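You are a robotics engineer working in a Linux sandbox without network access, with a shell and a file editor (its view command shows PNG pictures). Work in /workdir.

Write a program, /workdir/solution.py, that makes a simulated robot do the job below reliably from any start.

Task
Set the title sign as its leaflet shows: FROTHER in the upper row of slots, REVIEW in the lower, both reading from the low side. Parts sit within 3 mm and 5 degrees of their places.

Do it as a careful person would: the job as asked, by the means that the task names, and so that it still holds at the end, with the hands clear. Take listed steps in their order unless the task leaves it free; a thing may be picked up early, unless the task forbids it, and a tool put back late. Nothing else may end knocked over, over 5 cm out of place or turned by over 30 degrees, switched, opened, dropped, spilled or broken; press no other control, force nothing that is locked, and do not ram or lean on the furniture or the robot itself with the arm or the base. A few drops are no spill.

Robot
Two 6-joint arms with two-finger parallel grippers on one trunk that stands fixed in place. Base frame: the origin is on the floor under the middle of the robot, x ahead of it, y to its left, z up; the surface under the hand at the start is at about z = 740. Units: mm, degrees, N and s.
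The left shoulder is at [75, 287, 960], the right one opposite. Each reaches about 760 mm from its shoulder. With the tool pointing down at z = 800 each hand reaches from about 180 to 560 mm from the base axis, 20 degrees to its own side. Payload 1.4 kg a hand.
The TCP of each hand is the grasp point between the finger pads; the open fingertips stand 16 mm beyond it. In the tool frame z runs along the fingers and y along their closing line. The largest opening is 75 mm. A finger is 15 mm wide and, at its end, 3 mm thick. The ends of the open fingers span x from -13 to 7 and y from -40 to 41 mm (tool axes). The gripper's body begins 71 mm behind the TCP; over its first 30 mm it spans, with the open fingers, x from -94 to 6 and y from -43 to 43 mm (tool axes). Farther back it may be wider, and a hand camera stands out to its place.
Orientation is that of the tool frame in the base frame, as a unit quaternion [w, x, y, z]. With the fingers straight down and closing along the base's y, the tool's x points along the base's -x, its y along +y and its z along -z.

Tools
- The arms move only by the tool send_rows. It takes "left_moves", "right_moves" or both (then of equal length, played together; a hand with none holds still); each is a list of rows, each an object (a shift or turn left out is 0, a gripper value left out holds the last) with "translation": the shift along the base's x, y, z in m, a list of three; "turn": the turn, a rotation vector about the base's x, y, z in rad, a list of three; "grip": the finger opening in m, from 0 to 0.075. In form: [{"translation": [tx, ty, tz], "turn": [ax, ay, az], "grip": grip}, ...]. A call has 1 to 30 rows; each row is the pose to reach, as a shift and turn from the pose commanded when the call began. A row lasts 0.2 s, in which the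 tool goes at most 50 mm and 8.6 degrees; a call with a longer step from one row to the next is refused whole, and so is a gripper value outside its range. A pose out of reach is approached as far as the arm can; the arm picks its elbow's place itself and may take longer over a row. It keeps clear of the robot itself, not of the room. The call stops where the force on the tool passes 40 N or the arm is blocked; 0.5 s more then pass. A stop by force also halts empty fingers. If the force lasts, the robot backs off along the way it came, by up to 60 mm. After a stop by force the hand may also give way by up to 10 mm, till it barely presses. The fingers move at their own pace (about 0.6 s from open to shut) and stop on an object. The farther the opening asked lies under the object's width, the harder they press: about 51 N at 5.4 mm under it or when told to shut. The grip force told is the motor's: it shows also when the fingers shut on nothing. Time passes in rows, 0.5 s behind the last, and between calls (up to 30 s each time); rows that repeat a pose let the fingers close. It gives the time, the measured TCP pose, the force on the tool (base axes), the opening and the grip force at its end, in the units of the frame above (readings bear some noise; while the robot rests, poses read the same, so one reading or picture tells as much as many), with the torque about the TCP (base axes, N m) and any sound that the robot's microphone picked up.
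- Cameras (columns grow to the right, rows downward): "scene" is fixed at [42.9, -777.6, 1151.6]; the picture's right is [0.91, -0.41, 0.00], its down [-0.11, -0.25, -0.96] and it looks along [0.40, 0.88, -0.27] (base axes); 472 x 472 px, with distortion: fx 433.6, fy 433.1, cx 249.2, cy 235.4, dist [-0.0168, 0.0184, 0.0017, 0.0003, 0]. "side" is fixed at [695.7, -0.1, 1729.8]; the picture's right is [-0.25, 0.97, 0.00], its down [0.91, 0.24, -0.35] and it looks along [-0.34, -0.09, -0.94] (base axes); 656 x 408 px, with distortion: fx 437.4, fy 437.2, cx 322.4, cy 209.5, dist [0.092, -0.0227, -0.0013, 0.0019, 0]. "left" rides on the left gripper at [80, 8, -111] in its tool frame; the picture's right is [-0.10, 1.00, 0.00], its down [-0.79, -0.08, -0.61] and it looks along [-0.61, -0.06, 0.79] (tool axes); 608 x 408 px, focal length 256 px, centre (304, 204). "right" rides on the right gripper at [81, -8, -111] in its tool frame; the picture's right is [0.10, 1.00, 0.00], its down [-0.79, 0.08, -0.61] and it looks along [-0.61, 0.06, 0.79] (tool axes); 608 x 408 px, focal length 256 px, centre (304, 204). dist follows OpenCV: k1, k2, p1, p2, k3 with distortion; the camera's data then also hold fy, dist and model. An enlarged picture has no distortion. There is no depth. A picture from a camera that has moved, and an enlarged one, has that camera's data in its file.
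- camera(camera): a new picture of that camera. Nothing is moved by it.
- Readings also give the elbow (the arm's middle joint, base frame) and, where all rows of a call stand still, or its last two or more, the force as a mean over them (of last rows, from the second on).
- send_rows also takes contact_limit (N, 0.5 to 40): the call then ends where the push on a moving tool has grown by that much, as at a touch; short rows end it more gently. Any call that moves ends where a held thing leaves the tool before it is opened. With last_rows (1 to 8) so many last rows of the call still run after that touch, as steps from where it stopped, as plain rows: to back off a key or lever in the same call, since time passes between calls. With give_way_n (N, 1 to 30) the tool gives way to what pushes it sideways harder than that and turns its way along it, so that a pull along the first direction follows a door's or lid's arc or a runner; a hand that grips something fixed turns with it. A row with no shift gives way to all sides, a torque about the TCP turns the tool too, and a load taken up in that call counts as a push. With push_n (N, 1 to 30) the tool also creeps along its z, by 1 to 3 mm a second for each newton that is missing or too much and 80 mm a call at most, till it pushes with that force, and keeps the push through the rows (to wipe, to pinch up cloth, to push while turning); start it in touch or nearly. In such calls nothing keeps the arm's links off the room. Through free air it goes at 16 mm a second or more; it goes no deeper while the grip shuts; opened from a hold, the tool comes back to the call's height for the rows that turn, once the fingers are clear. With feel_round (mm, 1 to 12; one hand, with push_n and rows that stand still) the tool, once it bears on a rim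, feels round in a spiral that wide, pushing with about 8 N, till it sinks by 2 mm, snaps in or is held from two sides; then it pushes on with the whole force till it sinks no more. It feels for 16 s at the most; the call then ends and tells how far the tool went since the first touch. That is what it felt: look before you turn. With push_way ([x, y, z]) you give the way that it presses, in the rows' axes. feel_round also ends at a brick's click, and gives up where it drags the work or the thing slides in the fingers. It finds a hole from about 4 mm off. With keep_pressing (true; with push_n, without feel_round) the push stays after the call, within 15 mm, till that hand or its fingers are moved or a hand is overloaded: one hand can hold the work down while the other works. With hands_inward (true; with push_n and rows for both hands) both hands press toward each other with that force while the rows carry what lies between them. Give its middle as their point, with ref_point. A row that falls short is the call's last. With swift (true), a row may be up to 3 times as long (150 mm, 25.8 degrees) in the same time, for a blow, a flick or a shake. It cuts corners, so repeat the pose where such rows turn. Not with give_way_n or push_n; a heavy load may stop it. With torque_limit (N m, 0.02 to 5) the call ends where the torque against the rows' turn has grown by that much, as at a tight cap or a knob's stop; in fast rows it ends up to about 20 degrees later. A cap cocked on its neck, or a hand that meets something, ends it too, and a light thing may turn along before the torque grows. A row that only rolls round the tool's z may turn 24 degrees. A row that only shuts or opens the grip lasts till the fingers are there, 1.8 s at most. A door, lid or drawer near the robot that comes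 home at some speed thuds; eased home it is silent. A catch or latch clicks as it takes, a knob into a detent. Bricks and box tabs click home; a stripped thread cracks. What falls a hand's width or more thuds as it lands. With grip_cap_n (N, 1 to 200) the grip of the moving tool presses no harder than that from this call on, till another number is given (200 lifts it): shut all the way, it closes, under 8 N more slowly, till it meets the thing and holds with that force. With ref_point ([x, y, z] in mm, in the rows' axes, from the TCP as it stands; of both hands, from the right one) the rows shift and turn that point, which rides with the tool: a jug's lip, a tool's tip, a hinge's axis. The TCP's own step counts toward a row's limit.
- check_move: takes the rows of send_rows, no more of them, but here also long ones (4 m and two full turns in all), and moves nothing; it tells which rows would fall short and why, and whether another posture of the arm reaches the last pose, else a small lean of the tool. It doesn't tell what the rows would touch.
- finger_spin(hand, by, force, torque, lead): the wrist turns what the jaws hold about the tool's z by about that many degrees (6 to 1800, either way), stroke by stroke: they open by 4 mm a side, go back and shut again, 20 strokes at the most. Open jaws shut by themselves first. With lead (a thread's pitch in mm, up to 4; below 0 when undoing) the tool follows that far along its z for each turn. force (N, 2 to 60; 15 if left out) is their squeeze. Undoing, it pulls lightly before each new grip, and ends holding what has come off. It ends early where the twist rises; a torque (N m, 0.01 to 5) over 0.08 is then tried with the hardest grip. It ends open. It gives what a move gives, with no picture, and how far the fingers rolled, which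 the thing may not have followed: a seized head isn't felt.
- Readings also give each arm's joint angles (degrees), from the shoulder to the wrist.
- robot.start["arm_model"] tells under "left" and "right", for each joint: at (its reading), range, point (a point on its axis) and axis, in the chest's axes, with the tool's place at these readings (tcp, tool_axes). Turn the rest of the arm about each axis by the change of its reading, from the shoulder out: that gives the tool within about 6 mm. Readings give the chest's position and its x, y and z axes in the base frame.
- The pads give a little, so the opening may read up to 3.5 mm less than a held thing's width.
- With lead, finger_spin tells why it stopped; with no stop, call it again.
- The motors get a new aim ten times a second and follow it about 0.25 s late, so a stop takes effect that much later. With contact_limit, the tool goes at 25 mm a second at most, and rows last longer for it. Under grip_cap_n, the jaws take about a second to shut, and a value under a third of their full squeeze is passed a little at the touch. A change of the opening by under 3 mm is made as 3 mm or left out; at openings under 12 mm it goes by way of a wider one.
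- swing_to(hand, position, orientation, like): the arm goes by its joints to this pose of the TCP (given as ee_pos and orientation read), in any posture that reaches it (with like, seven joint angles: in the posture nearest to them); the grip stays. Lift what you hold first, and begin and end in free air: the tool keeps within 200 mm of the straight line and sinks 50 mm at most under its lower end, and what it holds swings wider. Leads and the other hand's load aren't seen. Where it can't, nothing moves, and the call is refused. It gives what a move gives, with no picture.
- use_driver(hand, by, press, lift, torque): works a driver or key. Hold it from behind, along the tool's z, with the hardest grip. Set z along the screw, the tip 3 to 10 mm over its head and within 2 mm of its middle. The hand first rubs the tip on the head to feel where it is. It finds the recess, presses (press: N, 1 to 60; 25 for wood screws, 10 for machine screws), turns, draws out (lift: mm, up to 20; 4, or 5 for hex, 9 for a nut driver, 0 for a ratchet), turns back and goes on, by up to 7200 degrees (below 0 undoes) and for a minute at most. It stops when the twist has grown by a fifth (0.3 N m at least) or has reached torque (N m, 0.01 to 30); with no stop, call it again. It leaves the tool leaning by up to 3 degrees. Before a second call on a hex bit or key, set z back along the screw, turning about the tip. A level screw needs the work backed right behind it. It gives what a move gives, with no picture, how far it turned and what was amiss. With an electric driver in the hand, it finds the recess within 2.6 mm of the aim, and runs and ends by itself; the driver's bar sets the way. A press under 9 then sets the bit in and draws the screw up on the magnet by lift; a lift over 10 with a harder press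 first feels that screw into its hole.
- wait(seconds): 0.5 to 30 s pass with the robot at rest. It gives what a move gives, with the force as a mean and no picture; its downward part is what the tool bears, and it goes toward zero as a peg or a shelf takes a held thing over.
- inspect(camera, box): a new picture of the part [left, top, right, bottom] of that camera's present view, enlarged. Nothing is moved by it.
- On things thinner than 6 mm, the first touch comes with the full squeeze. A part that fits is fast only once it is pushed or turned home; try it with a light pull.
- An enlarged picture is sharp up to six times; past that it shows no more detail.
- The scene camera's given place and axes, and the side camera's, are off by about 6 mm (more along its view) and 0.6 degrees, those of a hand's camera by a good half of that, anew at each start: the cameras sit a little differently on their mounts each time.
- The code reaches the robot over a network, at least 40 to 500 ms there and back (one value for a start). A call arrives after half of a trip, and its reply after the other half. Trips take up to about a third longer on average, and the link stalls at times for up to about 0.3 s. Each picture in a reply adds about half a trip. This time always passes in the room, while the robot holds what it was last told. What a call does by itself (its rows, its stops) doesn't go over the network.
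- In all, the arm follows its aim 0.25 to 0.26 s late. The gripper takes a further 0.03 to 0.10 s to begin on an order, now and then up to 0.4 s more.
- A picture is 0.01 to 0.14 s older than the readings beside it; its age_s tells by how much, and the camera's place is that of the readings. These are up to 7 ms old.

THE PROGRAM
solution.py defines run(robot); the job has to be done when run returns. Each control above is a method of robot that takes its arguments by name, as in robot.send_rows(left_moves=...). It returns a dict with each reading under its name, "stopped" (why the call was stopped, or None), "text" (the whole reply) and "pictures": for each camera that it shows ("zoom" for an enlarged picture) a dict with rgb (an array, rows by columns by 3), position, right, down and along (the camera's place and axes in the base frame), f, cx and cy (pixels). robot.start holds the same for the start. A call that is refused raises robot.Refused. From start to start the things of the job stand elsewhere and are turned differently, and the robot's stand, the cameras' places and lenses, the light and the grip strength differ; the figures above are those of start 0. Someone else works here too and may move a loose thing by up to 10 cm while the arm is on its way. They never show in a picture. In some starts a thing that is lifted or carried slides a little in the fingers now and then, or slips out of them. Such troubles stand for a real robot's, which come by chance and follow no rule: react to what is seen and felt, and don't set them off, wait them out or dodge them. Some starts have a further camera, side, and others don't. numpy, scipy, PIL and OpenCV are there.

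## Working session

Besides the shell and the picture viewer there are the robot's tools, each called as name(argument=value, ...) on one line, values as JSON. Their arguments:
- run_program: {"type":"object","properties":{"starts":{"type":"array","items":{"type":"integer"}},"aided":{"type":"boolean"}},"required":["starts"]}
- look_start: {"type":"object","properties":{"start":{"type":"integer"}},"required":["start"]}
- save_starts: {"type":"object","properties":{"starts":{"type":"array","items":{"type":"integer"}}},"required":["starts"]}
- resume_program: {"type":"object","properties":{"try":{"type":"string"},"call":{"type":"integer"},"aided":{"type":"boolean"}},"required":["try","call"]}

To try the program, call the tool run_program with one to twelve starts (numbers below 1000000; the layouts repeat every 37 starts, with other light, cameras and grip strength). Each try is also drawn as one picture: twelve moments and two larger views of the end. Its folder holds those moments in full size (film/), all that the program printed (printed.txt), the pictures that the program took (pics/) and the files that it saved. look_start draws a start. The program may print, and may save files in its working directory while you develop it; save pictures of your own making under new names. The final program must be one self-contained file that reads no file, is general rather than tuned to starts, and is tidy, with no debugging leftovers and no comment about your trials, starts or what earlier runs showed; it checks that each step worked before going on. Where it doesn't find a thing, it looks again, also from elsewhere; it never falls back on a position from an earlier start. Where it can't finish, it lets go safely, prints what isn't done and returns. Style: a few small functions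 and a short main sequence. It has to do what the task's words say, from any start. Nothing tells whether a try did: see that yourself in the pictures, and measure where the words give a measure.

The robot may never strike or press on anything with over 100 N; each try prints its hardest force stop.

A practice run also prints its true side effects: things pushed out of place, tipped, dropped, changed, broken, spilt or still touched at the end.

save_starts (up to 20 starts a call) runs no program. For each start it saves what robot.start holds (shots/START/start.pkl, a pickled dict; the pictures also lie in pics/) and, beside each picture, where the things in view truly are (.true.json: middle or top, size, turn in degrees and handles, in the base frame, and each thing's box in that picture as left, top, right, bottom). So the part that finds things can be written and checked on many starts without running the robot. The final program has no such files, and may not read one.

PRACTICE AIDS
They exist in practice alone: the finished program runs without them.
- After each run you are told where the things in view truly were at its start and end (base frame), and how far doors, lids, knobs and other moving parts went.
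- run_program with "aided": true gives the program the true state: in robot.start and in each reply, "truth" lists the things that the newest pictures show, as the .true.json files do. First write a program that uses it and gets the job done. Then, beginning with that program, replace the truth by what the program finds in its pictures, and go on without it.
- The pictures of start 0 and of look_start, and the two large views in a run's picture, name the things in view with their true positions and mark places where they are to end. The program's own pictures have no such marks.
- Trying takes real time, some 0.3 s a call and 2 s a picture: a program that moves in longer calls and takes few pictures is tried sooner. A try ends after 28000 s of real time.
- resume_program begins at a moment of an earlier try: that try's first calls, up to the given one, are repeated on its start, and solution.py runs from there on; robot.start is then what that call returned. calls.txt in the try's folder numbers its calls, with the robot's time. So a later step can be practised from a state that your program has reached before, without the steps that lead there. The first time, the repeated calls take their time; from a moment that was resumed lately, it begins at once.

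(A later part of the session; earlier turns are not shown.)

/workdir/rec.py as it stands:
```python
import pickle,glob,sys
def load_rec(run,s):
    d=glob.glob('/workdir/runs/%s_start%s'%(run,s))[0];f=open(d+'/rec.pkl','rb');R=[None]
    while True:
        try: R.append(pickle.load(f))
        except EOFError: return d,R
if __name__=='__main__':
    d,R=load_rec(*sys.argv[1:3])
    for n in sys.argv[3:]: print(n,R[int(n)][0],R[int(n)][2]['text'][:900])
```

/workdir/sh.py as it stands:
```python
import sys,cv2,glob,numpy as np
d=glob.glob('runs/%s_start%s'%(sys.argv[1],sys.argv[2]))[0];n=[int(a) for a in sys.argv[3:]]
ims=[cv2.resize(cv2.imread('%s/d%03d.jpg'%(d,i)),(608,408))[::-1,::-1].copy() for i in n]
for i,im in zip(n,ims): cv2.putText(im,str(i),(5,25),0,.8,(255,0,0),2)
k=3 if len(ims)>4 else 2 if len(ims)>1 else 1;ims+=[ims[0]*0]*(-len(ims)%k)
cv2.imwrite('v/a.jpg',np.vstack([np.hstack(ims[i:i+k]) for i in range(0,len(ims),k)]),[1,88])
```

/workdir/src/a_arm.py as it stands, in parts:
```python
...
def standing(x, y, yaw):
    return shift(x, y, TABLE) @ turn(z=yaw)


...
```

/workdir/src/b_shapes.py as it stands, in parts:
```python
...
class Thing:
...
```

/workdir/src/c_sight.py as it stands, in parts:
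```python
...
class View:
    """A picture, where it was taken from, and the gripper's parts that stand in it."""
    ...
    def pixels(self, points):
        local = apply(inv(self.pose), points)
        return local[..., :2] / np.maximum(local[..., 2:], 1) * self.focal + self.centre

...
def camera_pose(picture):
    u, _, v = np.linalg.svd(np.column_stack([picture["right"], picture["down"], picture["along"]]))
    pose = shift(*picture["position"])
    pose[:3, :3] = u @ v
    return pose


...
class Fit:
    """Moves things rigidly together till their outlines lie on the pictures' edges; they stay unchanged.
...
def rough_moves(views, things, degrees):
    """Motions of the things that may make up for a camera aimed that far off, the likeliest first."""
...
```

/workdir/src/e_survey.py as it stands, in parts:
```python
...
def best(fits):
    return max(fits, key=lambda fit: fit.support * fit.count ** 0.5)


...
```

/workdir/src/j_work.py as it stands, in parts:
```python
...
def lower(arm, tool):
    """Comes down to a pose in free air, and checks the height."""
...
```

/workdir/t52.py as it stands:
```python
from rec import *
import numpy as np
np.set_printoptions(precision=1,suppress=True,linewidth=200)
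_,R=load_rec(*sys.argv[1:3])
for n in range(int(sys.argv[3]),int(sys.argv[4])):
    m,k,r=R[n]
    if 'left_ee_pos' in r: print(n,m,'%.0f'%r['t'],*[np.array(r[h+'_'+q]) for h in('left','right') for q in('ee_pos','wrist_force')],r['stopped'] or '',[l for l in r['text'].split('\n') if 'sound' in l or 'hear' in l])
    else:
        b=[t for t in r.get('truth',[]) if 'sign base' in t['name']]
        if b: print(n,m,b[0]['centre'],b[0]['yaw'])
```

```bash
cd /workdir; f(){ awk -v a=$2 -v b=$3 '$1>=a && $1<=b' runs/025_start$1/log.txt | grep -v " slot \| named \| spots\? \|SURVEY" | cut -c1-210; }; f 7 56 62; f 7 122 124; python t52.py 025 7 56 68;  python t52.py 025 2 825 832; python sh.py 025 2 86 103 121; cp v/a.jpg v/b.jpg; python sh.py 025 7 1 2 3
```

```text
56 ===== O 1 right 12 tilt 42.0 high start 2.9 [670.5 -92.5 739.9] -> [390. 100. 740.]
58 locate base O s0.67 n140 [-0.5  0.6  2.1  0.2  0.1  0.3] #1
59 high 0.5
59 at grasp [-0.1  0.3  0.5  0.1 -0.  -0. ]
60 opening 11.5 12
62 in hand O s0.61 n43 [-65.1   0.4  61.8  -1.1  77.8  -1.3] #2
62 TROUBLE the O has shifted in the hand
122 ===== O 2 left 35 tilt 20.6 high start 0.0 [385.4 155.1 749.6] -> [355.5 151.8 750. ]
124 locate O s0.08 n146 [13.   4.9 24.9  0.7  0.4  0.1] #3
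124 TROUBLE the O is not where it was
56 send_rows 53 [ 381.6  360.7 1090.2] [0.9 0.2 0.6] [ 381.2 -359.1 1089.3] [1.6 0.  1.6]  []
57 send_rows 89 [ 381.3  360.8 1090. ] [0.7 0.4 0.8] [ 673.2 -106.5  851.7] [ 2.   1.4 -0.2]  []
58 inspect [577.0, -58.0, 781.0] -85.0
59 send_rows 94 [ 381.3  360.8 1090. ] [ 1.3  0.  -0.1] [ 672.8 -106.7  800.8] [-2.5  0.  -0.5]  []
60 send_rows 95 [ 381.2  360.8 1090. ] [ 1.1 -0.1  0.4] [ 673.  -107.1  801. ] [ 0.8  0.2 -0.4]  []
61 send_rows 96 [ 381.2  360.8 1090. ] [0.2 0.6 1.9] [ 669.5 -108.9  818. ] [ 2.3 -0.4 -0.3]  []
62 inspect [577.0, -58.0, 781.0] -85.0
63 send_rows 99 [ 381.2  360.8 1090. ] [ 0.  -0.5  0.6] [ 669.5 -108.9  818.1] [ 1.1  1.1 -0.6]  []
64 swing_to 100 [ 380.7  360.4 1088.9] [ 1.6 -0.4  0.9] [ 669.6 -108.9  818.2] [ 0.9  0.5 -0.3]  []
65 send_rows 102 [ 380.7  360.3 1088.8] [ 1.  -0.2  1.3] [ 669.9 -109.4  978. ] [2.9 0.4 0. ]  []
66 swing_to 102 [ 380.7  360.3 1088.8] [0.5 0.7 0.9] [ 669.  -107.6  976.8] [-2.5 -1.5 -1.6]  []
67 send_rows 110 [ 380.5  360.5 1088.6] [1.4 0.  1.4] [355.  104.7 830.9] [-2.6 -1.5  0.6]  []
825 send_rows 1755 [ 380.5  359.4 1090.4] [0.6 0.3 0.9] [ 576.5 -233.1  969.4] [-1.6  0.1 -1.3]  []
826 send_rows 1761 [ 380.4  359.5 1090.4] [ 0.6 -0.2  0.6] [441.2 -51.8 839.1] [-1.1 -0.5 -0.2]  []
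827 inspect [579.0, -142.0, 781.0] 108.0
828 send_rows 1765 [ 380.5  359.  1090.3] [ 0.4 -0.1  0.8] [443.8 -50.9 796.5] [0.1 0.5 1.6] stopped in row 15 (right hand): the force on the tool passed its limit at 40 N (the readings are from after the stop); the commanded pose is now the measured one []
829 send_rows 1766 [ 380.5  359.1 1090.3] [-0.3 -0.7 -0.1] [443.8 -50.9 796.5] [-1.4  0.5 -0.3]  []
830 swing_to 1767 [ 380.4  359.5 1090. ] [0.9 0.3 0.5] [443.8 -50.9 796.5] [ 0.4 -0.1  0.3]  []
831 send_rows 1768 [ 380.3  359.5 1090. ] [ 0.6 -0.2  1.3] [442.9 -52.7 974. ] [-0.9 -0.4 -0.9]  []
```

View /workdir/v/b.jpg

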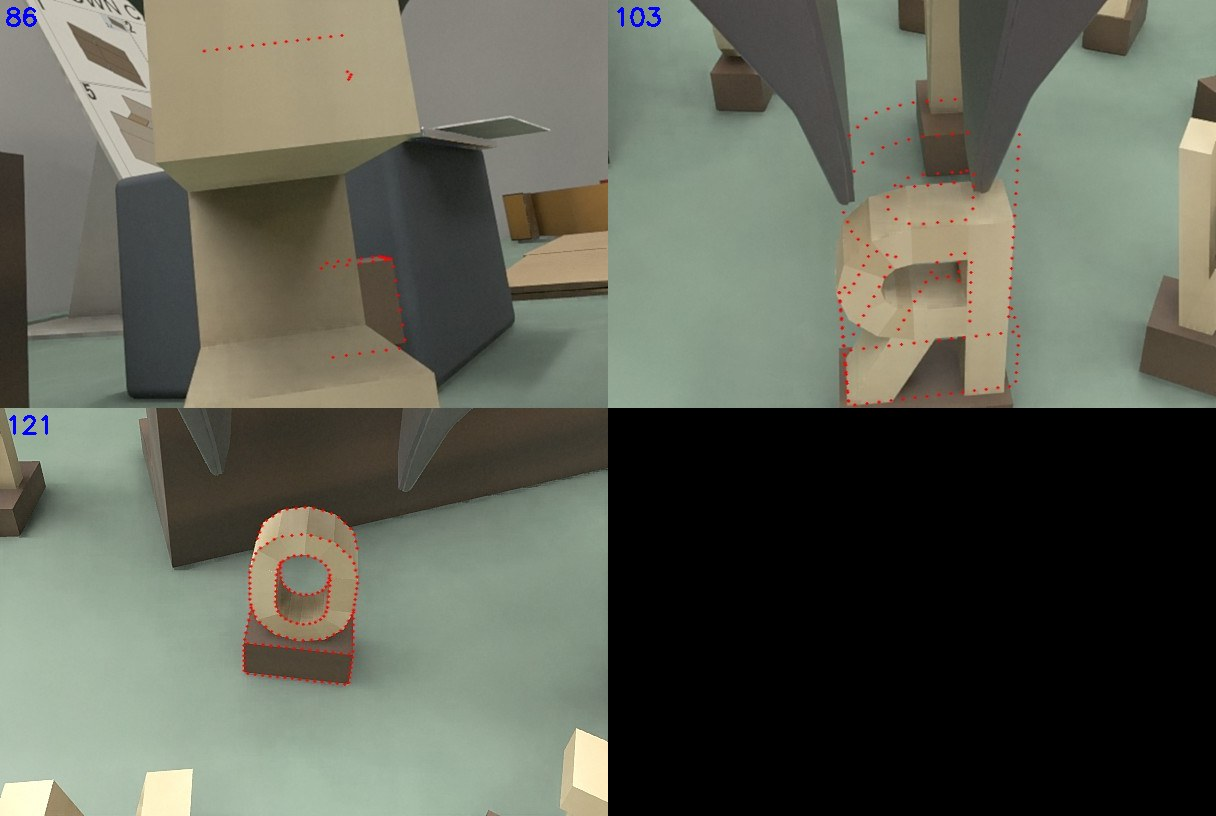

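View /workdir/v/a.jpg

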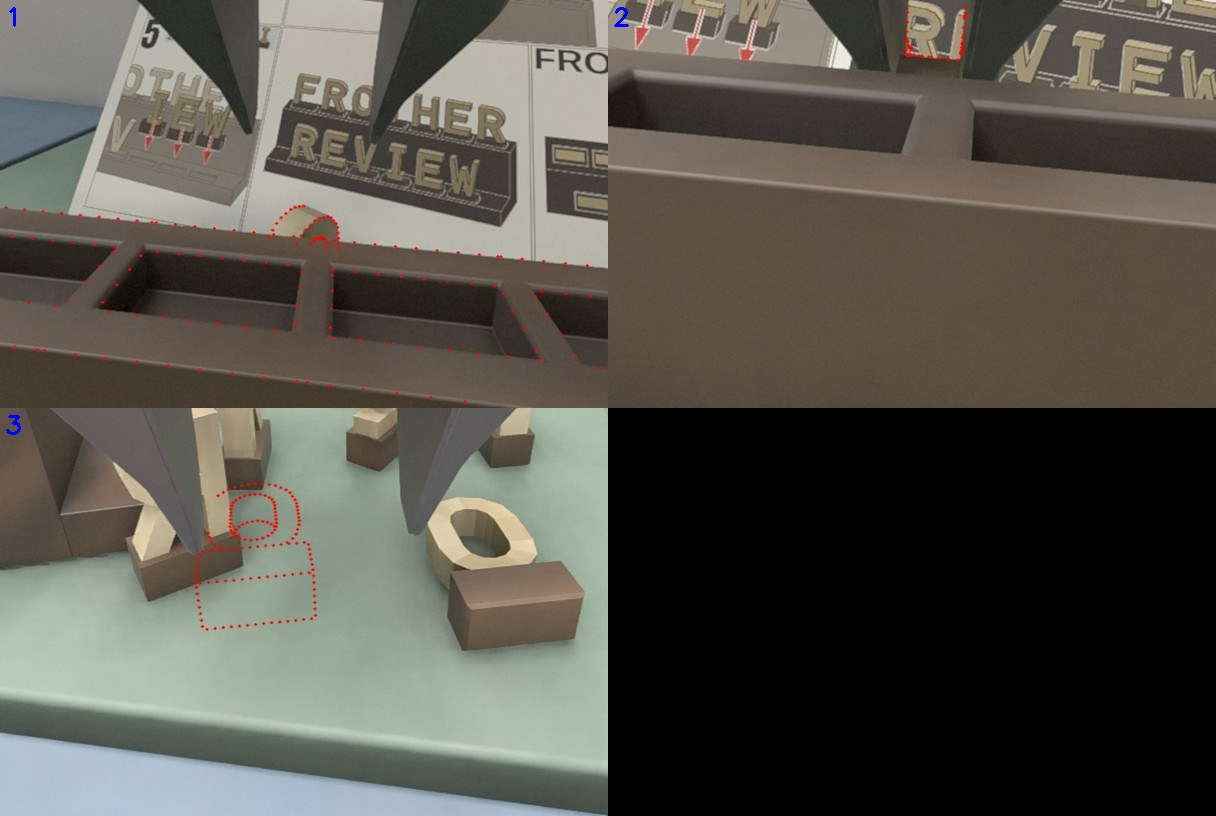

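```bash
cd /workdir; python - <<'E'
from rec import *
import numpy as np
np.set_printoptions(precision=1,suppress=True,linewidth=200)
for s in ('2','12'):
    _,R=load_rec('025',s)
    for n,r in enumerate(R[1:],1):
        if r[2].get('stopped') and '40 N' in r[2]['stopped']:
            print(s,n,[l for l in r[2]['text'].split('\n') if not l.startswith('left') and 'orient' not in l])
            rows=list(r[1].values())[0];print(np.array([x['translation'][2] for x in rows])*1000)
_,R=load_rec('025','7')
for n in range(62,80):
    b=[t for t in R[n][2].get('truth',[]) if 'sign base' in t['name']]
    if b: print(n,b[0]['centre'],b[0]['yaw'],end='; ')
E
grep "=====\|TROUBLE\|SURVEY\|slide\|blocker\|end grip\|MISS" runs/025_start12/log.txt | cut -c1-220 | sed -n '31,80p'
```

```text
2 828 ['t: 1764.7', 'right_ee_pos: [443.8, -50.9, 796.5]', 'right_wrist_force: [0.1, 0.5, 1.6]', 'right_torque: [-0.03, -0.05, 0.02]', 'right_gripper_width: 46.0', 'right_grip_force: 0.7', 'right_joint angles: [34.7, 41.6, 0.0, 90.5, 30.6, 104.2, 40.2]', 'right_elbow: [221.0, -189.1, 1156.9]', "right joints allow a turn about the tool's z of: [70.0, -160.0]", 'chest position: [0.1, -0.1, 960.1]', 'chest axes: [[1.0, 0.0, 0.0], [0.0, 1.0, 0.0], [0.0, 0.0, 1.0]]', 'stops so far: 1, the hardest at 40 N', 'stopped in row 15 (right hand): the force on the tool passed its limit at 40 N (the readings are from after the stop); the commanded pose is now the measured one']
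[-14.7  -1.9 -25.1  -6.2 -21.  -10.5 -16.8 -14.7 -25.3 -36.  -46.6 -33.7 -57.1 -38.1 -52.9 -42.4 -48.8 -46.6 -46.6]
12 783 ['t: 1707.8', 'right_ee_pos: [511.1, -217.7, 829.4]', 'right_wrist_force: [-0.5, -0.3, 0.1]', 'right_torque: [-0.04, 0.02, -0.01]', 'right_gripper_width: 0.0', 'right_grip_force: 0.0', 'right_joint angles: [-4.1, 38.7, 0.0, 99.2, 21.1, 35.2, -58.1]', 'right_elbow: [244.0, -312.8, 1165.9]', "right joints allow a turn about the tool's z of: [180.0, -60.0]", 'chest position: [0.1, -0.2, 960.0]', 'chest axes: [[1.0, 0.0, 0.0], [0.0, 1.0, 0.0], [0.0, 0.0, 1.0]]', 'stops so far: 1, the hardest at 40 N', 'stopped in row 3 (right hand): the force on the tool passed its limit at 40 N (the readings are from after the stop); the commanded pose is now the measured one']
[-12.8 -25.7 -38.5 -24.9 -49.5 -29.5 -45.1 -34.  -40.7 -38.5 -49.1 -59.7 -70.3 -57.9 -80.3 -62.1 -76.4 -66.2 -72.3 -70.3 -70.3]
62 [577.0, -58.0, 781.0] -85.0; 63 [577.0, -58.0, 781.0] -85.0; 64 [577.0, -58.0, 781.0] -85.0; 65 [577.0, -58.0, 781.0] -85.0; 66 [577.0, -58.0, 781.0] -85.0; 67 [535.0, -56.0, 781.0] -71.0; 68 [535.0, -56.0, 781.0] -71.0; 69 [535.0, -56.0, 781.0] -71.0; 70 [535.0, -56.0, 781.0] -71.0; 71 [535.0, -56.0, 781.0] -71.0; 72 [535.0, -56.0, 781.0] -71.0; 73 [535.0, -56.0, 781.0] -71.0; 74 [535.0, -56.0, 781.0] -71.0; 75 [535.0, -56.0, 781.0] -71.0; 76 [535.0, -56.0, 781.0] -71.0; 77 [535.0, -56.0, 781.0] -71.0; 78 [535.0, -56.0, 781.0] -71.0; 79 [535.0, -56.0, 781.0] -71.0; 296 slide (55, -50) [-30.3 -12.6  -2.6] [-40.1  10.8   1.9]
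297 slide (-8, -50) [-48.2   6.4   1.1] [-49.3  -6.8   1.2]
351 SURVEY base [540.8 -30.3] 92.1 seated FROER loose L(278,-242,-71) I(295,-151,150) E(367,-100,60) V(319,-77,120) E(368,-27,0) P(279,-16,-75) W(346,41,35) R(294,71,-91) H(640,68,-20) T(515,-31,92)
351 ===== T 1 right 32.0 tilt 33.6  start 0.0 [514.6 -31.1 817.1] -> [440. -25. 740.]
362 ===== T 1 left 12 tilt 36.0  start 0.0 [444.8 -21.3 740. ] -> [515.8 -31.2 810. ]
376 end grip left 0.6 7 [511.7 149.8 779.5] [  6.1 -69.2 -71.9]
376 end grip right 1.1 4 [ 517.5 -210.   770.9] [ 47.   56.  -68.2]
384 slide (55, 0) [ -4.5 -12.2  -3.6] [ 2.9  5.7 -1.5]
385 slide (55, np.int64(-85)) [-57.1 -11.2  -4.6] [-72.2   4.8  -7.7]
386 slide (55, -70) [-56.2 -10.2  -3.7] [-62.7   5.9  -5. ]
387 slide (-8, -70) [-68.6   6.8  -0.8] [-69.7  -7.6  -2.8]
441 SURVEY base [528.3 -28.1] 94.3 seated FROTR loose L(277,-241,-71) I(295,-150,150) E(367,-99,60) V(319,-76,120) E(368,-26,0) P(278,-15,-75) W(346,41,35) R(293,72,-91) E(627,35,75) H(641,68,-17)
441 ===== E 1 left 32.0 tilt 26.7  start 1.0 [627.2  34.9 762.4] -> [415.  50. 740.]
454 ===== E 1 left 12 tilt 21.0  start 0.0 [416.4  47.2 740. ] -> [496.9  55.8 810. ]
461 TROUBLE a move ended early: stopped in row 7 (left hand): the held thing left the tool; the commanded pose is now the measured one
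516 SURVEY base [528.4 -27.8] 94.3 seated FROTR loose L(278,-241,-71) I(295,-150,150) E(367,-99,60) V(319,-76,120) E(368,-26,0) P(279,-15,-75) W(346,42,35) R(294,72,-91) H(640,69,163)
516 ===== E 1 left 32.0 tilt 21.0  start 0.0 [367.2 -98.8 740. ] -> [497.   56.1 810. ]
529 end grip left 0.6 7 [492.7 151.1 779.5] [  6.1 -69.2 -71.9]
529 end grip right 0.6 7 [ 512.5 -210.5  768.9] [ 41.5  71.8 -55.9]
537 slide (55, 0) [ -1.4 -12.2  -2.2] [ 7.8 14.7 -5.1]
538 slide (55, np.int64(-65)) [-42.4 -12.9  -4.6] [-50.1   9.6  -6.9]
539 slide (55, -50) [-41.4 -12.4  -4. ] [-44.4   9.   -6.6]
540 slide (-8, -50) [-50.3   7.2  -4.4] [-50.   -7.7   1.2]
594 SURVEY base [520.1 -29.3] 94.4 seated FROTER loose L(277,-241,-71) I(295,-151,150) V(319,-76,120) E(368,-26,0) P(278,-16,-75) W(346,41,35) R(294,71,-91) H(640,69,-17)
594 end grip left 0.6 7 [473.3 148.7 779.5] [  6.1 -69.2 -71.9]
594 end grip right 0.5 7 [ 507.1 -211.5  770.9] [ 25.   68.7 -68.2]
601 slide (55, 0) [ -2.3 -12.6  -3.1] [-0.2  9.9 -2.4]
602 slide (55, np.int64(-55)) [-18.2 -11.9  -1.3] [-23.7   4.1   1.5]
603 slide (55, -40) [-16.1 -11.6  -0.4] [-22.9   4.1   1.3]
604 slide (-8, -40) [-37.8   7.3  -1.4] [-37.6  -7.4   0.6]
658 SURVEY base [519.5 -29.6] 94.3 seated FROER loose L(277,-241,-71) I(295,-150,150) V(318,-76,120) E(368,-26,0) P(278,-15,-75) W(346,41,35) R(293,72,-91) H(640,68,163) T(493,-32,94)
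658 ===== T 1 right 32.0 tilt 30.1  start 0.0 [493.3 -31.9 816.4] -> [ 415. -100.  740.]
669 ===== T 1 left 12 tilt 33.0  start 0.0 [419.8 -97.3 740. ] -> [494.5 -31.5 810. ]
683 end grip left 0.6 7 [472.8 148.5 779.5] [  6.1 -69.2 -71.9]
683 end grip right 0.5 7 [ 506.  -212.8  769.6] [ 27.3  75.  -60.2]
694 slide (55, 0) [ -1.6 -29.4  -3.2] [27.5 -1.4 26.2]
695 slide (55, np.int64(-45)) [-21.9 -30.8  -3.2] [21.8  2.6 33.2]
696 slide (55, -30) [-19.6 -30.1  -2.9] [27.9  4.1 31.7]
697 slide (-8, -30) [-30.8   7.7  -4.6] [ 3.4  3.7 36.2]
751 SURVEY base [517.  -42.4] 95.2 seated FROER loose L(278,-241,-71) I(295,-150,150) V(319,-76,120) E(368,-26,0) P(279,-15,-75) W(346,42,35) R(294,72,-91) H(640,69,-17) T(491,-45,95)
751 ===== T 1 right 32.0 tilt 24.5  start 0.0 [490.9 -44.8 816.3] -> [ 415. -100.  740.]
763 ===== T 1 right 32.0 tilt 21.0  start 0.0 [417.5 -97.4 740. ] -> [492.1 -44.7 810. ]
776 end grip left 0.6 7 [478.7 135.9 779.5] [  6.1 -69.2 -71.9]
776 end grip right 1.2 2 [ 506.  -226.2  768.9] [ 28.4  77.9 -55.9]
783 TROUBLE a move ended early: stopped in row 3 (right hand): the force on the tool passed its limit at 40 N (the readings are from after the stop); the commanded pose is now the measured one
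839 SURVEY base [517.1 -42.2] 95.2 seated FROTER loose L(277,-241,-71) I(295,-150,-30) V(319,-75,120) E(368,-25,0) P(279,-15,-75) W(346,42,35) R(294,72,-91) H(640,69,-17)
839 end grip left 0.8 7 [474.1 134.7 779.5] [ 34.7 -60.2 -71.9]
839 end grip right 1.3 7 [ 500.5 -222.1  768.9] [ 63.5  53.3 -55.9]
846 slide (55, 0) [10.1 -9.8  2.4] [ 7.1  7.9 -0.9]
847 slide (55, np.int64(-55)) [-9.6 -9.4  6.6] [-34.8   4.9   0.2]
```

```bash
cd /workdir; python - <<'E'
from rec import *
import numpy as np
for s,rng in (('12',[*range(292,302),*range(383,390),*range(600,606)]),('2',range(205,214))):
    _,R=load_rec('025',s);last=None
    for n in rng:
        T=R[n][2].get('truth',[])
        o=[(t['name'][:1] if 'letter' in t['name'] else 'B')+'(%d,%d,%d;%d,%d)'%(*t['centre'],t['yaw'],t.get('tilt',0)) for t in T if 'sign base' in t['name'] or 'letter' in t['name'] and (t['centre'][2]>775 or t['centre'][2]<768)]
        if o!=last: print(s,n,R[n][0],*o,[l for l in R[n][2]['text'].split('\n') if 'sound' in l or 'hear' in l])
        last=o
E
```

```text
12 292 inspect B(539,-18,781;90,0) f(515,-147,842;90,0) r(513,110,842;90,0) o(514,-61,842;-90,0) t(514,-18,842;-90,0) h(514,24,842;-90,0) r(515,-104,842;90,0) e(513,68,842;90,0) []
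12 294 send_rows B(543,-19,781;92,0) f(526,-144,845;93,12) r(514,109,842;92,1) o(519,-62,842;-88,0) t(518,-19,842;-88,0) h(516,23,842;-88,0) r(520,-105,842;92,0) e(515,67,842;92,0) []
12 295 send_rows B(528,-19,791;92,18) f(491,-144,846;89,16) r(480,104,843;95,21) o(486,-63,841;-88,18) t(483,-20,841;-88,20) h(482,22,841;-88,19) r(487,-106,841;92,20) e(480,66,841;92,21) []
12 296 send_rows B(530,-19,790;92,15) f(497,-143,847;89,15) r(484,104,844;95,18) o(491,-63,842;-88,15) t(487,-20,842;-88,22) h(488,22,842;-88,15) r(493,-106,842;92,15) e(485,66,842;92,18) []
12 297 send_rows B(542,-18,781;92,0) f(523,-148,842;92,0) r(512,110,842;92,0) o(519,-63,842;-88,0) t(525,-19,846;-88,17) h(632,51,750;158,95) r(521,-105,842;93,0) e(514,67,842;92,0) []
12 298 send_rows B(542,-18,781;92,0) f(523,-148,842;92,0) r(512,110,842;92,0) o(519,-63,842;-88,0) t(525,-19,846;-88,17) h(630,51,748;160,94) r(521,-105,842;93,0) e(514,67,842;92,0) []
12 383 send_rows B(542,-18,781;92,0) f(523,-148,842;92,0) r(512,110,842;92,0) o(519,-63,842;-88,0) t(518,-19,842;-88,0) h(630,51,748;160,94) r(521,-105,842;93,0) e(514,67,842;92,0) []
12 384 send_rows B(542,-18,781;92,0) f(523,-144,844;92,9) r(513,108,843;92,3) o(519,-63,842;-88,0) t(518,-19,842;-88,0) h(630,51,748;160,94) r(521,-105,842;93,0) e(514,67,842;92,0) []
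12 385 send_rows B(512,-18,797;92,31) f(464,-144,839;87,32) r(457,105,841;96,22) o(458,-63,835;-87,38) t(456,-20,835;-87,38) h(630,51,748;160,94) r(461,-106,836;92,34) e(452,66,835;93,38) []
12 386 send_rows B(517,-16,796;94,28) f(473,-143,840;88,31) r(460,105,842;97,21) o(466,-63,837;-86,36) t(463,-20,837;-86,36) h(630,51,748;160,94) r(470,-105,837;94,32) e(457,66,837;94,36) []
12 387 send_rows B(529,-17,781;95,0) f(515,-147,842;95,0) r(494,110,842;95,0) o(508,-62,842;-85,0) t(504,-19,842;-85,0) h(632,51,748;163,94) r(511,-104,842;95,0) e(598,55,766;75,84) []
12 600 send_rows B(521,-18,781;95,0) f(507,-148,842;95,0) r(486,109,842;95,0) o(500,-62,842;-86,0) t(497,-20,842;-85,0) h(632,51,748;163,94) r(503,-106,842;95,0) e(378,113,757;-28,92) e(489,66,842;95,0) []
12 601 send_rows B(521,-18,781;95,0) f(510,-145,845;96,10) r(488,108,843;95,3) o(500,-62,842;-86,0) t(497,-20,842;-85,0) h(632,51,748;163,94) r(503,-106,842;95,0) e(378,113,757;-28,92) e(489,66,842;95,0) []
12 602 send_rows B(511,-19,789;95,12) f(486,-146,847;94,11) r(464,105,844;95,11) o(477,-64,843;-86,12) t(474,-22,843;-85,12) h(632,51,748;163,94) r(480,-108,843;95,12) e(378,113,757;-28,92) e(467,64,843;95,12) []
12 603 send_rows B(513,-19,787;95,10) f(491,-146,847;94,10) r(468,105,844;95,10) o(481,-64,843;-86,10) t(478,-22,843;-85,10) h(632,51,748;163,94) r(485,-108,843;95,10) e(378,113,757;-28,92) e(471,64,843;95,10) []
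12 604 send_rows B(521,-18,781;95,0) f(506,-148,842;94,0) r(486,108,842;95,0) o(499,-63,842;-85,0) t(503,-20,846;-85,15) h(632,51,748;163,94) r(503,-105,842;95,0) e(378,113,757;-28,92) e(489,66,842;95,0) []
2 205 send_rows B(596,-142,781;92,0) f(575,-271,842;92,0) r(574,-228,842;92,0) o(572,-185,842;-88,0) t(571,-142,842;-88,0) h(569,-99,842;-88,0) e(569,-56,842;92,0) r(567,-14,842;91,0) []
2 207 send_rows B(596,-142,781;92,0) f(576,-267,845;92,11) r(574,-228,842;92,0) o(572,-185,842;-88,0) t(571,-142,842;-88,0) h(569,-99,842;-88,0) e(569,-56,842;92,0) r(568,-16,843;92,5) []
2 208 send_rows B(579,-142,781;108,0) f(472,-247,757;90,92) r(533,-260,748;-3,94) o(563,-175,844;-70,48) t(555,-146,844;-71,8) h(542,-109,842;-72,0) e(529,-68,842;108,0) r(515,-27,842;108,0) []
2 210 send_rows B(579,-142,781;108,0) f(472,-248,757;90,92) r(533,-260,748;-3,94) o(563,-175,844;-70,48) t(555,-146,844;-71,8) h(542,-109,842;-72,0) e(529,-68,842;108,0) r(515,-27,842;108,0) []
```

```bash
cd /workdir; grep -v " slot \| named \| spots\? " runs/025_start14/log.txt | grep -B7 "TROUBLE" | cut -c1-170 | grep -v "^--"
```

```text
71 locate base R s0.41 n89 [ 0.4 -5.7 -6.9  2.1  0.4 -0.2] #4
72 high 10.7
73 high 9.2
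74 high 8.7
75 at grasp [ 9.6  3.9  8.8  1.  -2.5 -0.2]
76 opening 11.4 12
78 in hand R s0.02 n8 [-67.4   5.2  43.9   0.4  75.1   1.4] #5
78 TROUBLE the R is not seen in the hand
242 RES R [np.float64(6.0), np.float64(-12.0)] [0. 0.] [0.2 0.1 0.7] 
244 ===== R 1 left 12 tilt 45.1  start 1.0 [557.5 162.2 740.1] -> [561.2  53.9 750. ]
247 locate R s0.71 n183 [ 2.7  1.3  1.1  0.2 -0.5 -0.1] #51
248 high -1.0
248 at grasp [-0.6  1.8 -1.   0.3  0.2 -0.1]
249 opening 11.6 12
251 in hand R s0.66 n130 [-2.2  2.2  1.1  0.3 -1.3 -0.8] #52
251 TROUBLE the R has shifted in the hand
462 ===== V 2 left 32.0 tilt 51.6  start 0.0 [554.5 -32.3 758.2] -> [424.5 -26.8 750. ]
464 locate V s0.46 n151 [ 0.4  2.6  2.  -0.2  0.5  0.6] #100
465 high 12.2
466 high 12.2
467 high 11.9
468 at grasp [-3.5  0.5 12.6 -1.6  0.7 -0.2]
469 opening 0.0 32.0
470 TROUBLE the V was not caught
525 ===== V 2 left 32.0 tilt 51.5  start 0.0 [554.5 -32.3 758.2] -> [424.5 -26.8 750. ]
527 locate V s0.48 n149 [-1.4  2.2  1.9 -0.4  0.3  0.2] #101
528 high 12.1
529 high 12.3
530 high 10.9
531 at grasp [-3.6  0.3 12.  -1.5  0.8 -0.2]
532 opening 0.0 32.0
533 TROUBLE the V was not caught
588 ===== V 2 left 32.0 tilt 51.6  start 0.0 [554.7 -32.2 758.2] -> [424.5 -26.8 750. ]
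590 locate V s0.47 n150 [-0.4  2.7  2.5 -0.1  0.3  0.3] #102
591 high 13.9
592 high 13.8
593 high 13.5
594 at grasp [-4.  -0.1 14.2 -1.8  0.9 -0.1]
595 opening 0.0 32.0
596 TROUBLE the V was not caught
666 opening 30.3 32.0
668 in hand V s0.49 n147 [ 0.3 -8.6 -0.9  0.2 -3.6  0.1] #107
668 convey [812. 815. 829. 836. 838. 845. 864.]
671 in hand V s0.54 n125 [ 2.1 21.9  1.5 12.7 -0.8 -1.9] #108
672 down [-7.1 -1.2  9.9 -0.5 -0.1 -1.5]
674 ===== V 1 right 32.0 tilt 36.0  start 0.0 [466.2 -32.1 740. ] -> [558.5 -32.  750. ]
677 locate V s0.07 n184 [ 5.5 -1.5 19.2 -0.   0.5  6.4] #109
677 TROUBLE the V is not where it was
```

```bash
cd /workdir; f(){ awk -v a=$2 -v b=$3 '$1>=a && $1<=b' runs/025_start$1/log.txt | grep -v " slot \| named \| spots\? " | cut -c1-260; }; f 14 56 70; f 14 395 462;  f 14 650 666; python t52.py 025 14 70 77; python sh.py 025 14 4 100 107 108 109 52
```

```text
56 SURVEY base [585.6 -54.1] -91.4 seated  loose V(427,-229,31) L(329,-198,-71) H(496,-175,29) E(330,-134,-109) R(476,-126,-37) I(386,-124,172) R(688,-46,20) W(401,-43,111) F(498,-42,-55) T(455,23,107) P(328,28,-74) E(684,33,46) O(473,98,146) E(478,148,-24) R(
56 ===== E 1 left 32.0 tilt 48.0 high start 0.0 [683.6  33.4 740.1] -> [390.  75. 740.]
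58 locate base R E s0.67 n369 [ 3.1  0.6  1.8  0.3 -0.1 -0. ] #1
59 high 4.8
60 high -1.0
60 at grasp [ 0.7 -0.9 -1.  -0.3  0.1 -0. ]
61 opening 31.1 32.0
63 in hand E s0.59 n79 [ 1.6  1.2  2.  -0.1 -0.4  0.4] #2
63 convey [909. 910. 911. 889. 889. 889. 826.]
65 in hand E s0.70 n178 [-0.1 -0.2  0.  -0.4 -0.  -0. ] #3
66 down [-4.5 -2.3  1.1 -0.6  0.9  0.1]
68 ===== R 1 right 12 tilt 54.0 high start 1.0 [688.  -46.2 739.8] -> [340. 125. 740.]
396 locate base T H E R V I s0.57 n292 [ 0.2 -2.4  1.4 -0.1 -0.2  0.1] #92
396 in hand E s0.76 n151 [ 0.3 -0.1 -0.1 -0.5 -0.4 -0. ] #93
396 offset [-0.8  2.1  2.  -0.1  0.3 -0.1] True
396 RES E [np.float64(6.0), np.float64(-12.0)] [0. 0.] [-0.8  2.1  2. ] 
398 ===== W 1 right 35.0 tilt 21.1  start 0.0 [401.5 -42.7 739.8] -> [ 554.5 -160.7  750. ]
400 locate W s0.55 n239 [ 2.6 -0.2  2.7 -0.7  0.   0.1] #94
401 high -0.2
401 at grasp [ 0.5  0.5 -0.2 -0.1  0.   0.1]
402 opening 33.5 35.0
404 in hand W s0.42 n227 [ 0.6 -2.1 -1.5 -4.  -0.2 -0.2] #95
404 convey [828. 828. 851. 900. 909.]
406 locate base H E R I E s0.62 n481 [-2.2 -0.5  1.4 -0.7 -0.1 -0. ] #96
406 in hand W s0.54 n226 [0.  0.5 0.3 1.3 0.1 0. ] #97
406 offset [-2.8  1.4 32.5  1.   0.1  0. ] True
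409 locate base H E R I E s0.56 n315 [-0.5 -0.4 -0.2  0.3  0.1 -0.1] #98
409 in hand W s0.51 n209 [-0.2  1.9  1.5  2.9  0.5  0.7] #99
409 offset [-0.7  0.5  1.5  2.9  0.2  0.8] True
409 RES W [np.float64(-6.0), np.float64(12.0)] [0. 0.] [-0.7  0.5  1.5] 
462 SURVEY base [584.6 -54.3] -91.7 seated FROTHERREIEW loose L(329,-196,-71) P(329,28,-74) V(554,-32,89)
462 ===== V 2 left 32.0 tilt 51.6  start 0.0 [554.5 -32.3 758.2] -> [424.5 -26.8 750. ]
651 SURVEY base [584.8 -54.3] -91.7 seated FROTHERREIEW loose L(329,-196,-71) P(328,29,-74) V(555,-32,88)
651 ===== V 2 left 32.0 tilt 57.6  start 0.0 [554.8 -32.2 758.2] -> [424.5 -26.8 750. ]
653 locate V s0.63 n84 [ 0.3  7.   0.9  0.1  0.2 -1.2] #103
654 high -0.6
654 at grasp [ 0.4 -0.4 -0.5 -0.1 -0.1 -0. ]
655 opening 30.3 32.0
657 in hand V s0.47 n164 [-2.1 -2.  -0.9 12.5  1.7 -1.8] #104
657 convey [935. 922. 876. 815. 802.]
659 in hand V s0.37 n152 [-9.   0.2  2.8  0.5  6.3 -4.8] #105
660 down [-3.3  2.   2.8  0.5  0.9 -0.8]
662 ===== V 1 left 32.0 tilt 30.7  start 0.0 [428.8 -25.9 750. ] -> [465. -25. 740.]
664 locate V s0.46 n150 [-0.5  3.9  4.5  0.6  3.8 -0.5] #106
665 high 2.5
665 at grasp [-2.5  2.4  0.2 -0.1 -0.1 -0.6]
666 opening 30.3 32.0
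70 send_rows 120 [ 380.7  361.5 1087.9] [-0.2 -0.7 -0.3] [685.6 -29.5 843. ] [ 0.1 -0.4  1. ]  []
71 inspect [587.0, -38.0, 781.0] -91.0
72 send_rows 125 [ 380.9  361.6 1088.1] [ 0.  -0.3  0.3] [681.3 -28.8 799.2] [-3.  -0.7  0.7]  []
73 send_rows 127 [ 380.9  361.6 1088.2] [-0.4  0.6  0.5] [683.8 -28.6 798. ] [1.9 0.9 1.1]  []
74 send_rows 129 [ 380.9  361.7 1088.4] [-0.3  1.  -0.4] [684.1 -27.7 798.1] [1.1 1.4 2. ]  []
75 send_rows 132 [ 380.9  361.7 1088.5] [-0.5 -0.2 -0.6] [685.1 -27.7 797.7] [0.5 0.4 1.7]  []
76 send_rows 133 [ 380.9  361.7 1088.6] [ 0.3 -1.5 -1. ] [684.3 -27.5 797.1] [-1.8 -0.9  1.2]  []
```

View /workdir/v/a.jpg

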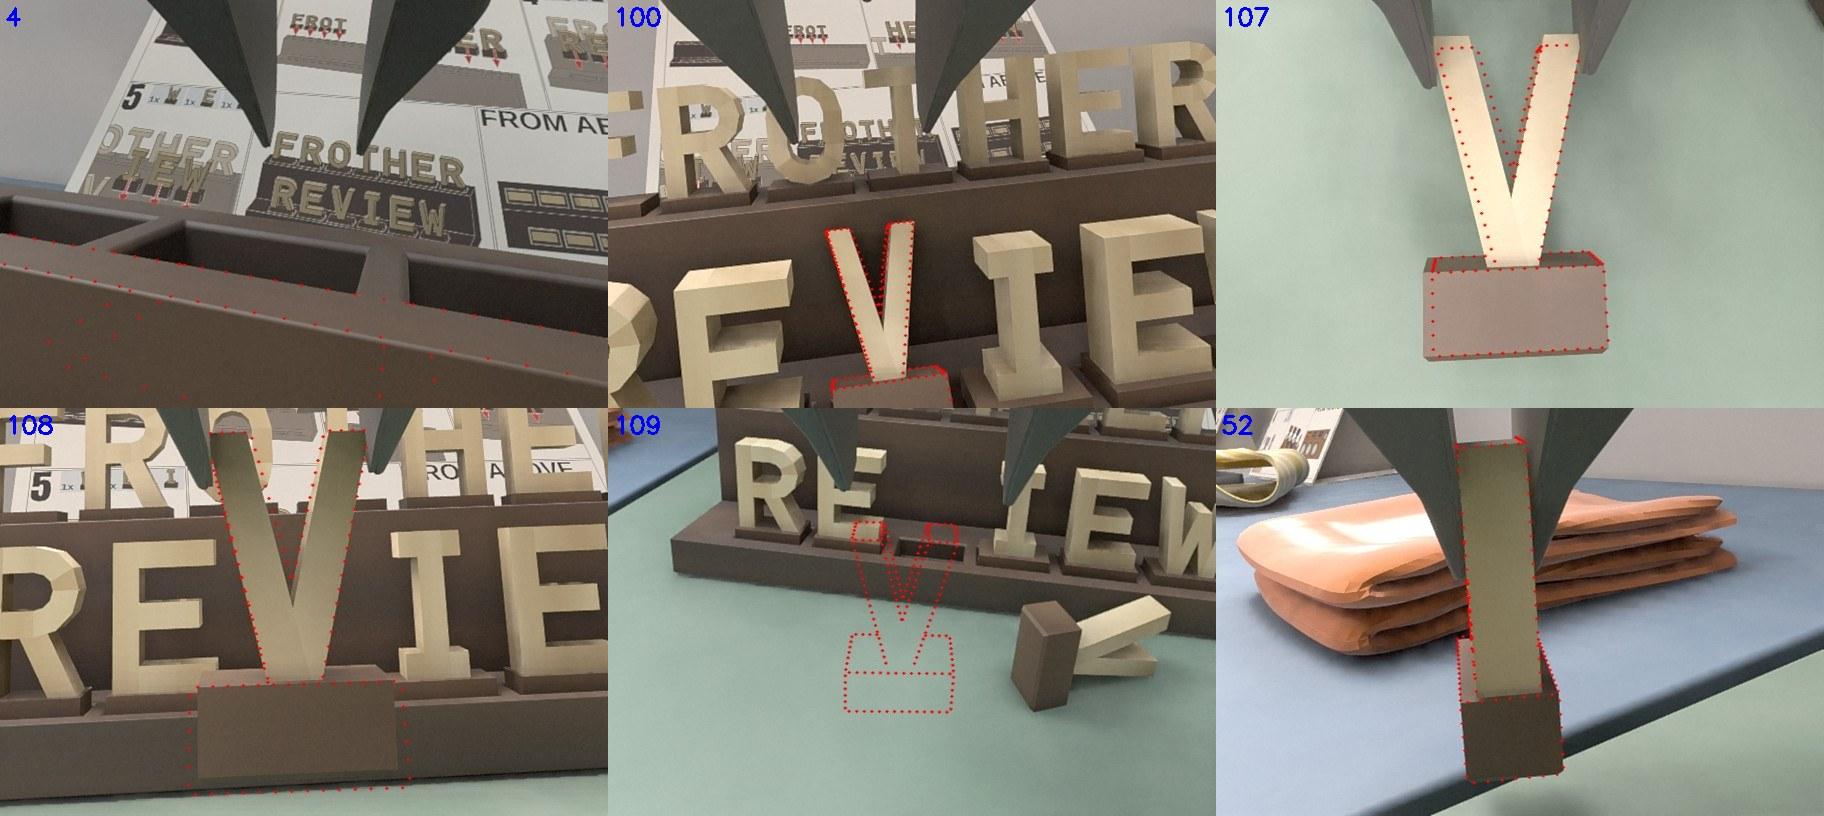

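```bash
cd /workdir; grep -v " slot \| named \| spots\? " runs/025_start14/log.txt | grep -A32 "===== V 1" | head -36 | cut -c1-150; python - <<'E'
from rec import *
_,R=load_rec('025','14');last=None
for n in range(345,410):
    o=[(t['centre'],t['yaw'],t.get('tilt',0)) for t in R[n][2].get('truth',[]) if t['name'].startswith('v letter')]
    if o and o!=last: print(n,R[n][0],o);last=o
E
```

```text
358 ===== V 1 right 32.0 tilt 36.1  start 0.0 [ 427.  -228.8  739.9] -> [558.3 -31.8 750. ]
361 locate V s0.44 n183 [-1.3  1.1  0.5 -1.4  0.5  0. ] #76
362 high -2.1
362 at grasp [-2.1  0.7 -2.1  0.   0.4  0.1]
363 opening 30.4 32.0
365 in hand V s0.41 n170 [-0.5 -6.4 -4.  -3.9 -0.8 -1. ] #77
365 convey [827. 827. 848. 850. 907.]
367 locate base R O T H R E s0.58 n693 [-3.2 -0.4  3.9 -0.2  0.5  0.3] #78
367 in hand V s0.45 n172 [ 2.2  0.1 -0.   0.6 -2.2  2.3] #79
367 offset [-1.6  0.9 25.9  0.8 -1.4  2.1] True
370 locate base R O T H R E s0.60 n417 [ 1.4 -0.1 -0.6  0.7  0.2 -0. ] #80
370 in hand V s0.43 n169 [-1.  18.   0.4 23.8  1.9 -4.4] #81
370 offset [ 1.1 16.4  6.5 23.6  2.  -4.1] True
370 RES V [np.float64(-6.0), np.float64(12.0)] [0. 0.] [ 1.1 16.4  6.5] 
372 ===== I 1 right 20.0 tilt 30.0  start 0.0 [ 385.8 -123.7  739.9] -> [557.  -74.8 750. ]
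374 locate I s0.70 n152 [ 1.5 -2.9  0.5 -0.7 -0.2  0.5] #82
375 high -0.5
375 at grasp [ 0.7  0.4 -0.5  0.1 -0.1 -0.1]
376 opening 19.0 20.0
378 in hand I s0.69 n140 [-0.3 -1.   0.1 -0.5  0.9 -0.5] #83
378 convey [836. 822. 823. 894. 903.]
380 locate base O T H E E V s0.49 n740 [-2.3 -0.9  2.3 -0.6  0.1 -0.1] #84
380 in hand I s0.73 n137 [ 0.   1.1  0.5  0.4 -0.   0.5] #85
380 offset [-1.4  1.9 30.8 -0.1  0.   0.7] True
383 locate base O T H E E V s0.40 n361 [-0.3  1.1  1.3  2.1  0.8  0.8] #86
383 in hand I s0.67 n117 [ 0.  -0.7 -0.2 -0.3  0.   0.4] #87
383 offset [ 0.   0.2  1.2  1.5  0.8 -0.4] True
383 RES I [np.float64(-6.0), np.float64(12.0)] [0. 0.] [0.  0.2 1.2] 
385 ===== E 1 right 32.0 tilt 18.1  start 0.0 [ 330.1 -133.4  739.8] -> [ 555.7 -117.8  750. ]
387 locate E s0.72 n168 [-0.8 -1.5  1.   0.3 -0.3  0.1] #88
388 high -2.2
388 at grasp [ 2.2 -1.4 -2.3 -0.3 -0.4 -0.1]
389 opening 31.3 32.0
--
662 ===== V 1 left 32.0 tilt 30.7  start 0.0 [428.8 -25.9 750. ] -> [465. -25. 740.]
664 locate V s0.46 n150 [-0.5  3.9  4.5  0.6  3.8 -0.5] #106
345 send_rows [([428.0, -212.0, 771.0], -148.0, 0)]
363 send_rows [([427.0, -213.0, 772.0], -148.0, 1)]
364 send_rows [([422.0, -215.0, 797.0], -149.0, 0)]
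366 send_rows [([555.0, -19.0, 811.0], -91.0, 6)]
368 send_rows [([553.0, -15.0, 812.0], -92.0, 8)]
369 send_rows [([554.0, -14.0, 793.0], -93.0, 9)]
371 send_rows [([571.0, -16.0, 785.0], -92.0, 30)]
```

```bash
cd /workdir; python sh.py 025 14 76 77 79 81 94 97; cat runs/02[345]_*/log.txt | awk '$2=="in" && $3=="hand"{s[$4]+=substr($5,2);n[$4]++} END{for(k in n) printf "%s %.2f (%d); ",k,s[k]/n[k],n[k]}'
```

```text
O 0.69 (64); E 0.69 (107); R 0.56 (116); F 0.69 (50); T 0.66 (65); H 0.67 (33); I 0.68 (26); V 0.50 (37); W 0.51 (21); 
```

View /workdir/v/a.jpg

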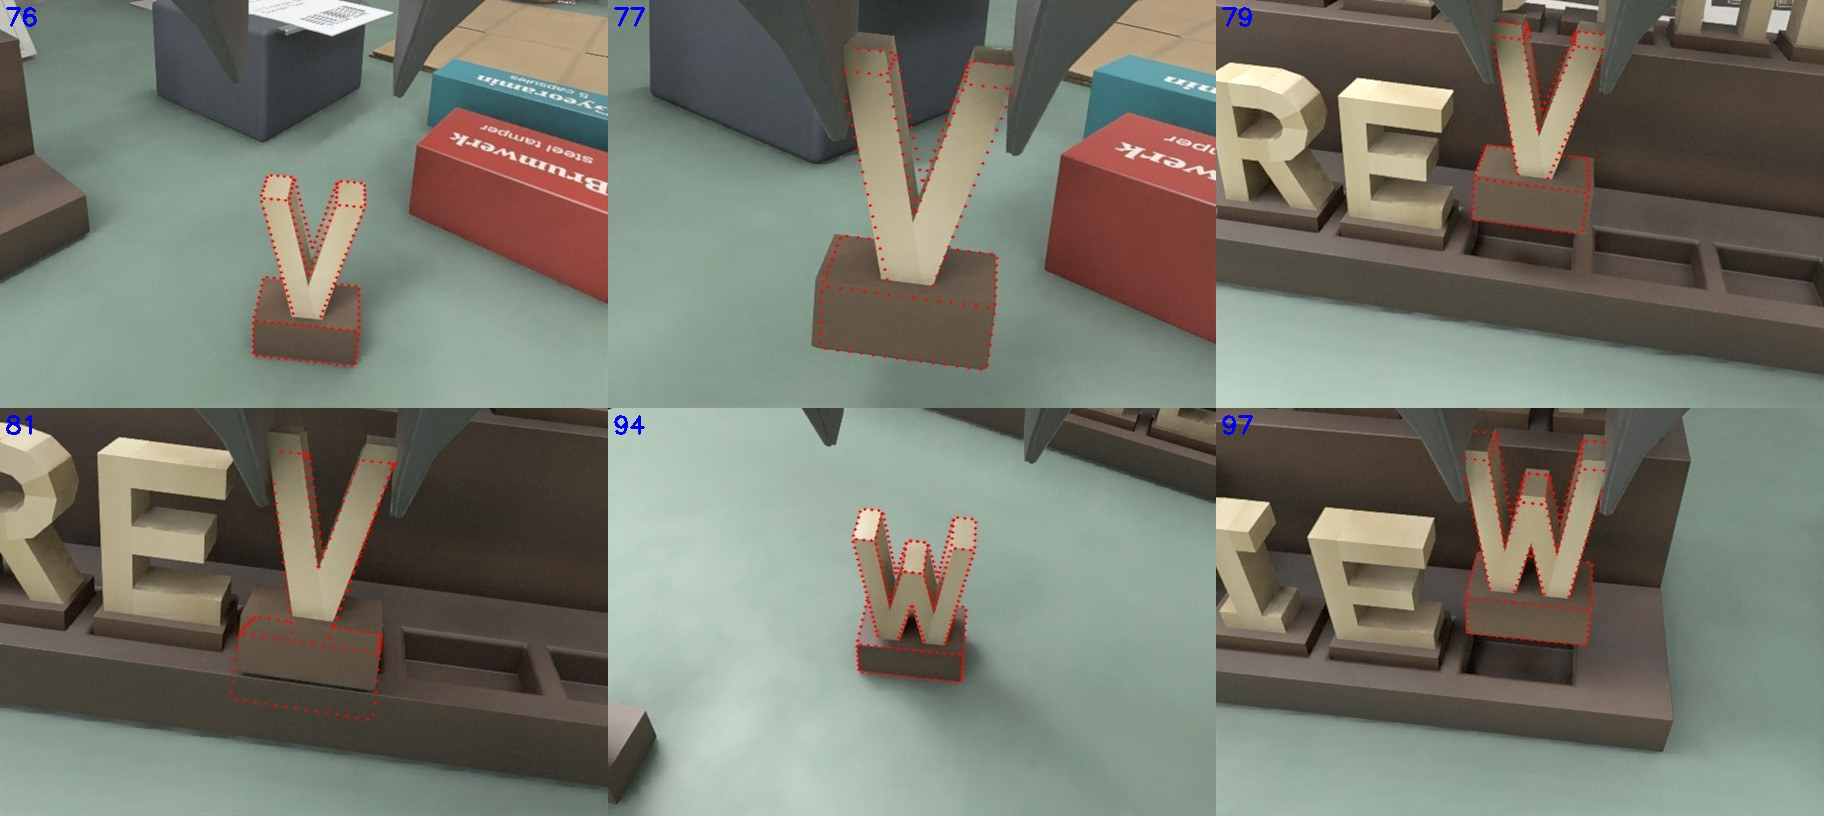

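```bash
cd /workdir; ls runs/025_start14/pics | sed -n '60,66p'; cat > t53.py <<'E'
from core import *
from rec import load_rec
import pickle,json
out={c:[] for c in 'VWROFETHI'}
for run,s in [('025','14'),('025','7'),('025','2'),('025','12'),('023','6'),('023','10'),('023','7'),('023','14'),('024','3'),('024','9'),('024','18'),('024','22')]:
    d,R=load_rec(run,s);pics=sorted(glob.glob(d+'/pics/*.png'),key=lambda f:int(os.path.basename(f).split('_')[0]))
    byn={int(os.path.basename(f).split('_')[0]):f for f in pics}
    for line in open(d+'/log.txt'):
        w=line.split()
        if len(w)>4 and w[1]=='locate' and w[2] in out and w[3].startswith('s0') and len(out[w[2]])<14:
            n=int(w[0]);m,k,r=R[n]
            if n not in byn or m!='inspect': continue
            p=dict(r['pictures']['zoom'],rgb=cv2.imread(byn[n])[:,:,::-1].copy());v=View(p,camera_pose(p))
            c=[t for t in r.get('truth',[]) if t['name'].startswith(w[2].lower()+' letter') and t.get('tilt',0)<2 and t['centre'][2]<773]
            if not c: continue
            t=min(c,key=lambda t:norm(v.pixels(np.array([t['centre']]))[0]-[304,204]))
            th=Thing(w[2],standing(*t['centre'][:2],t['yaw']))
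            fit=best(Fit([v],[Thing(th.name,mv@th.pose)],[9,9,9,3,3,4],(12,7,4,3)) for mv in rough_moves([v],[th],10)[:5])
            if fit.support>0.38: out[w[2]].append((p,fit.pose,fit.support))
print({c:(len(o),np.mean([x[2] for x in o]).round(2)) for c,o in out.items()})
pickle.dump(out,open('cache/close.pkl','wb'))
E
OMP_NUM_THREADS=1 python t53.py
```

```text
046_zoom.png
048_zoom.json
048_zoom.png
049_zoom.json
049_zoom.png
051_zoom.json
051_zoom.png
{'V': (0, np.float64(nan)), 'W': (0, np.float64(nan)), 'R': (1, np.float64(0.42)), 'O': (1, np.float64(0.42)), 'F': (0, np.float64(nan)), 'E': (2, np.float64(0.42)), 'T': (0, np.float64(nan)), 'H': (0, np.float64(nan)), 'I': (0, np.float64(nan))}
numpy/_core/fromnumeric.py:3860: RuntimeWarning: Mean of empty slice.
  return _methods._mean(a, axis=axis, dtype=dtype,
numpy/_core/_methods.py:144: RuntimeWarning: invalid value encountered in scalar divide
  ret = ret.dtype.type(ret / rcount)
```

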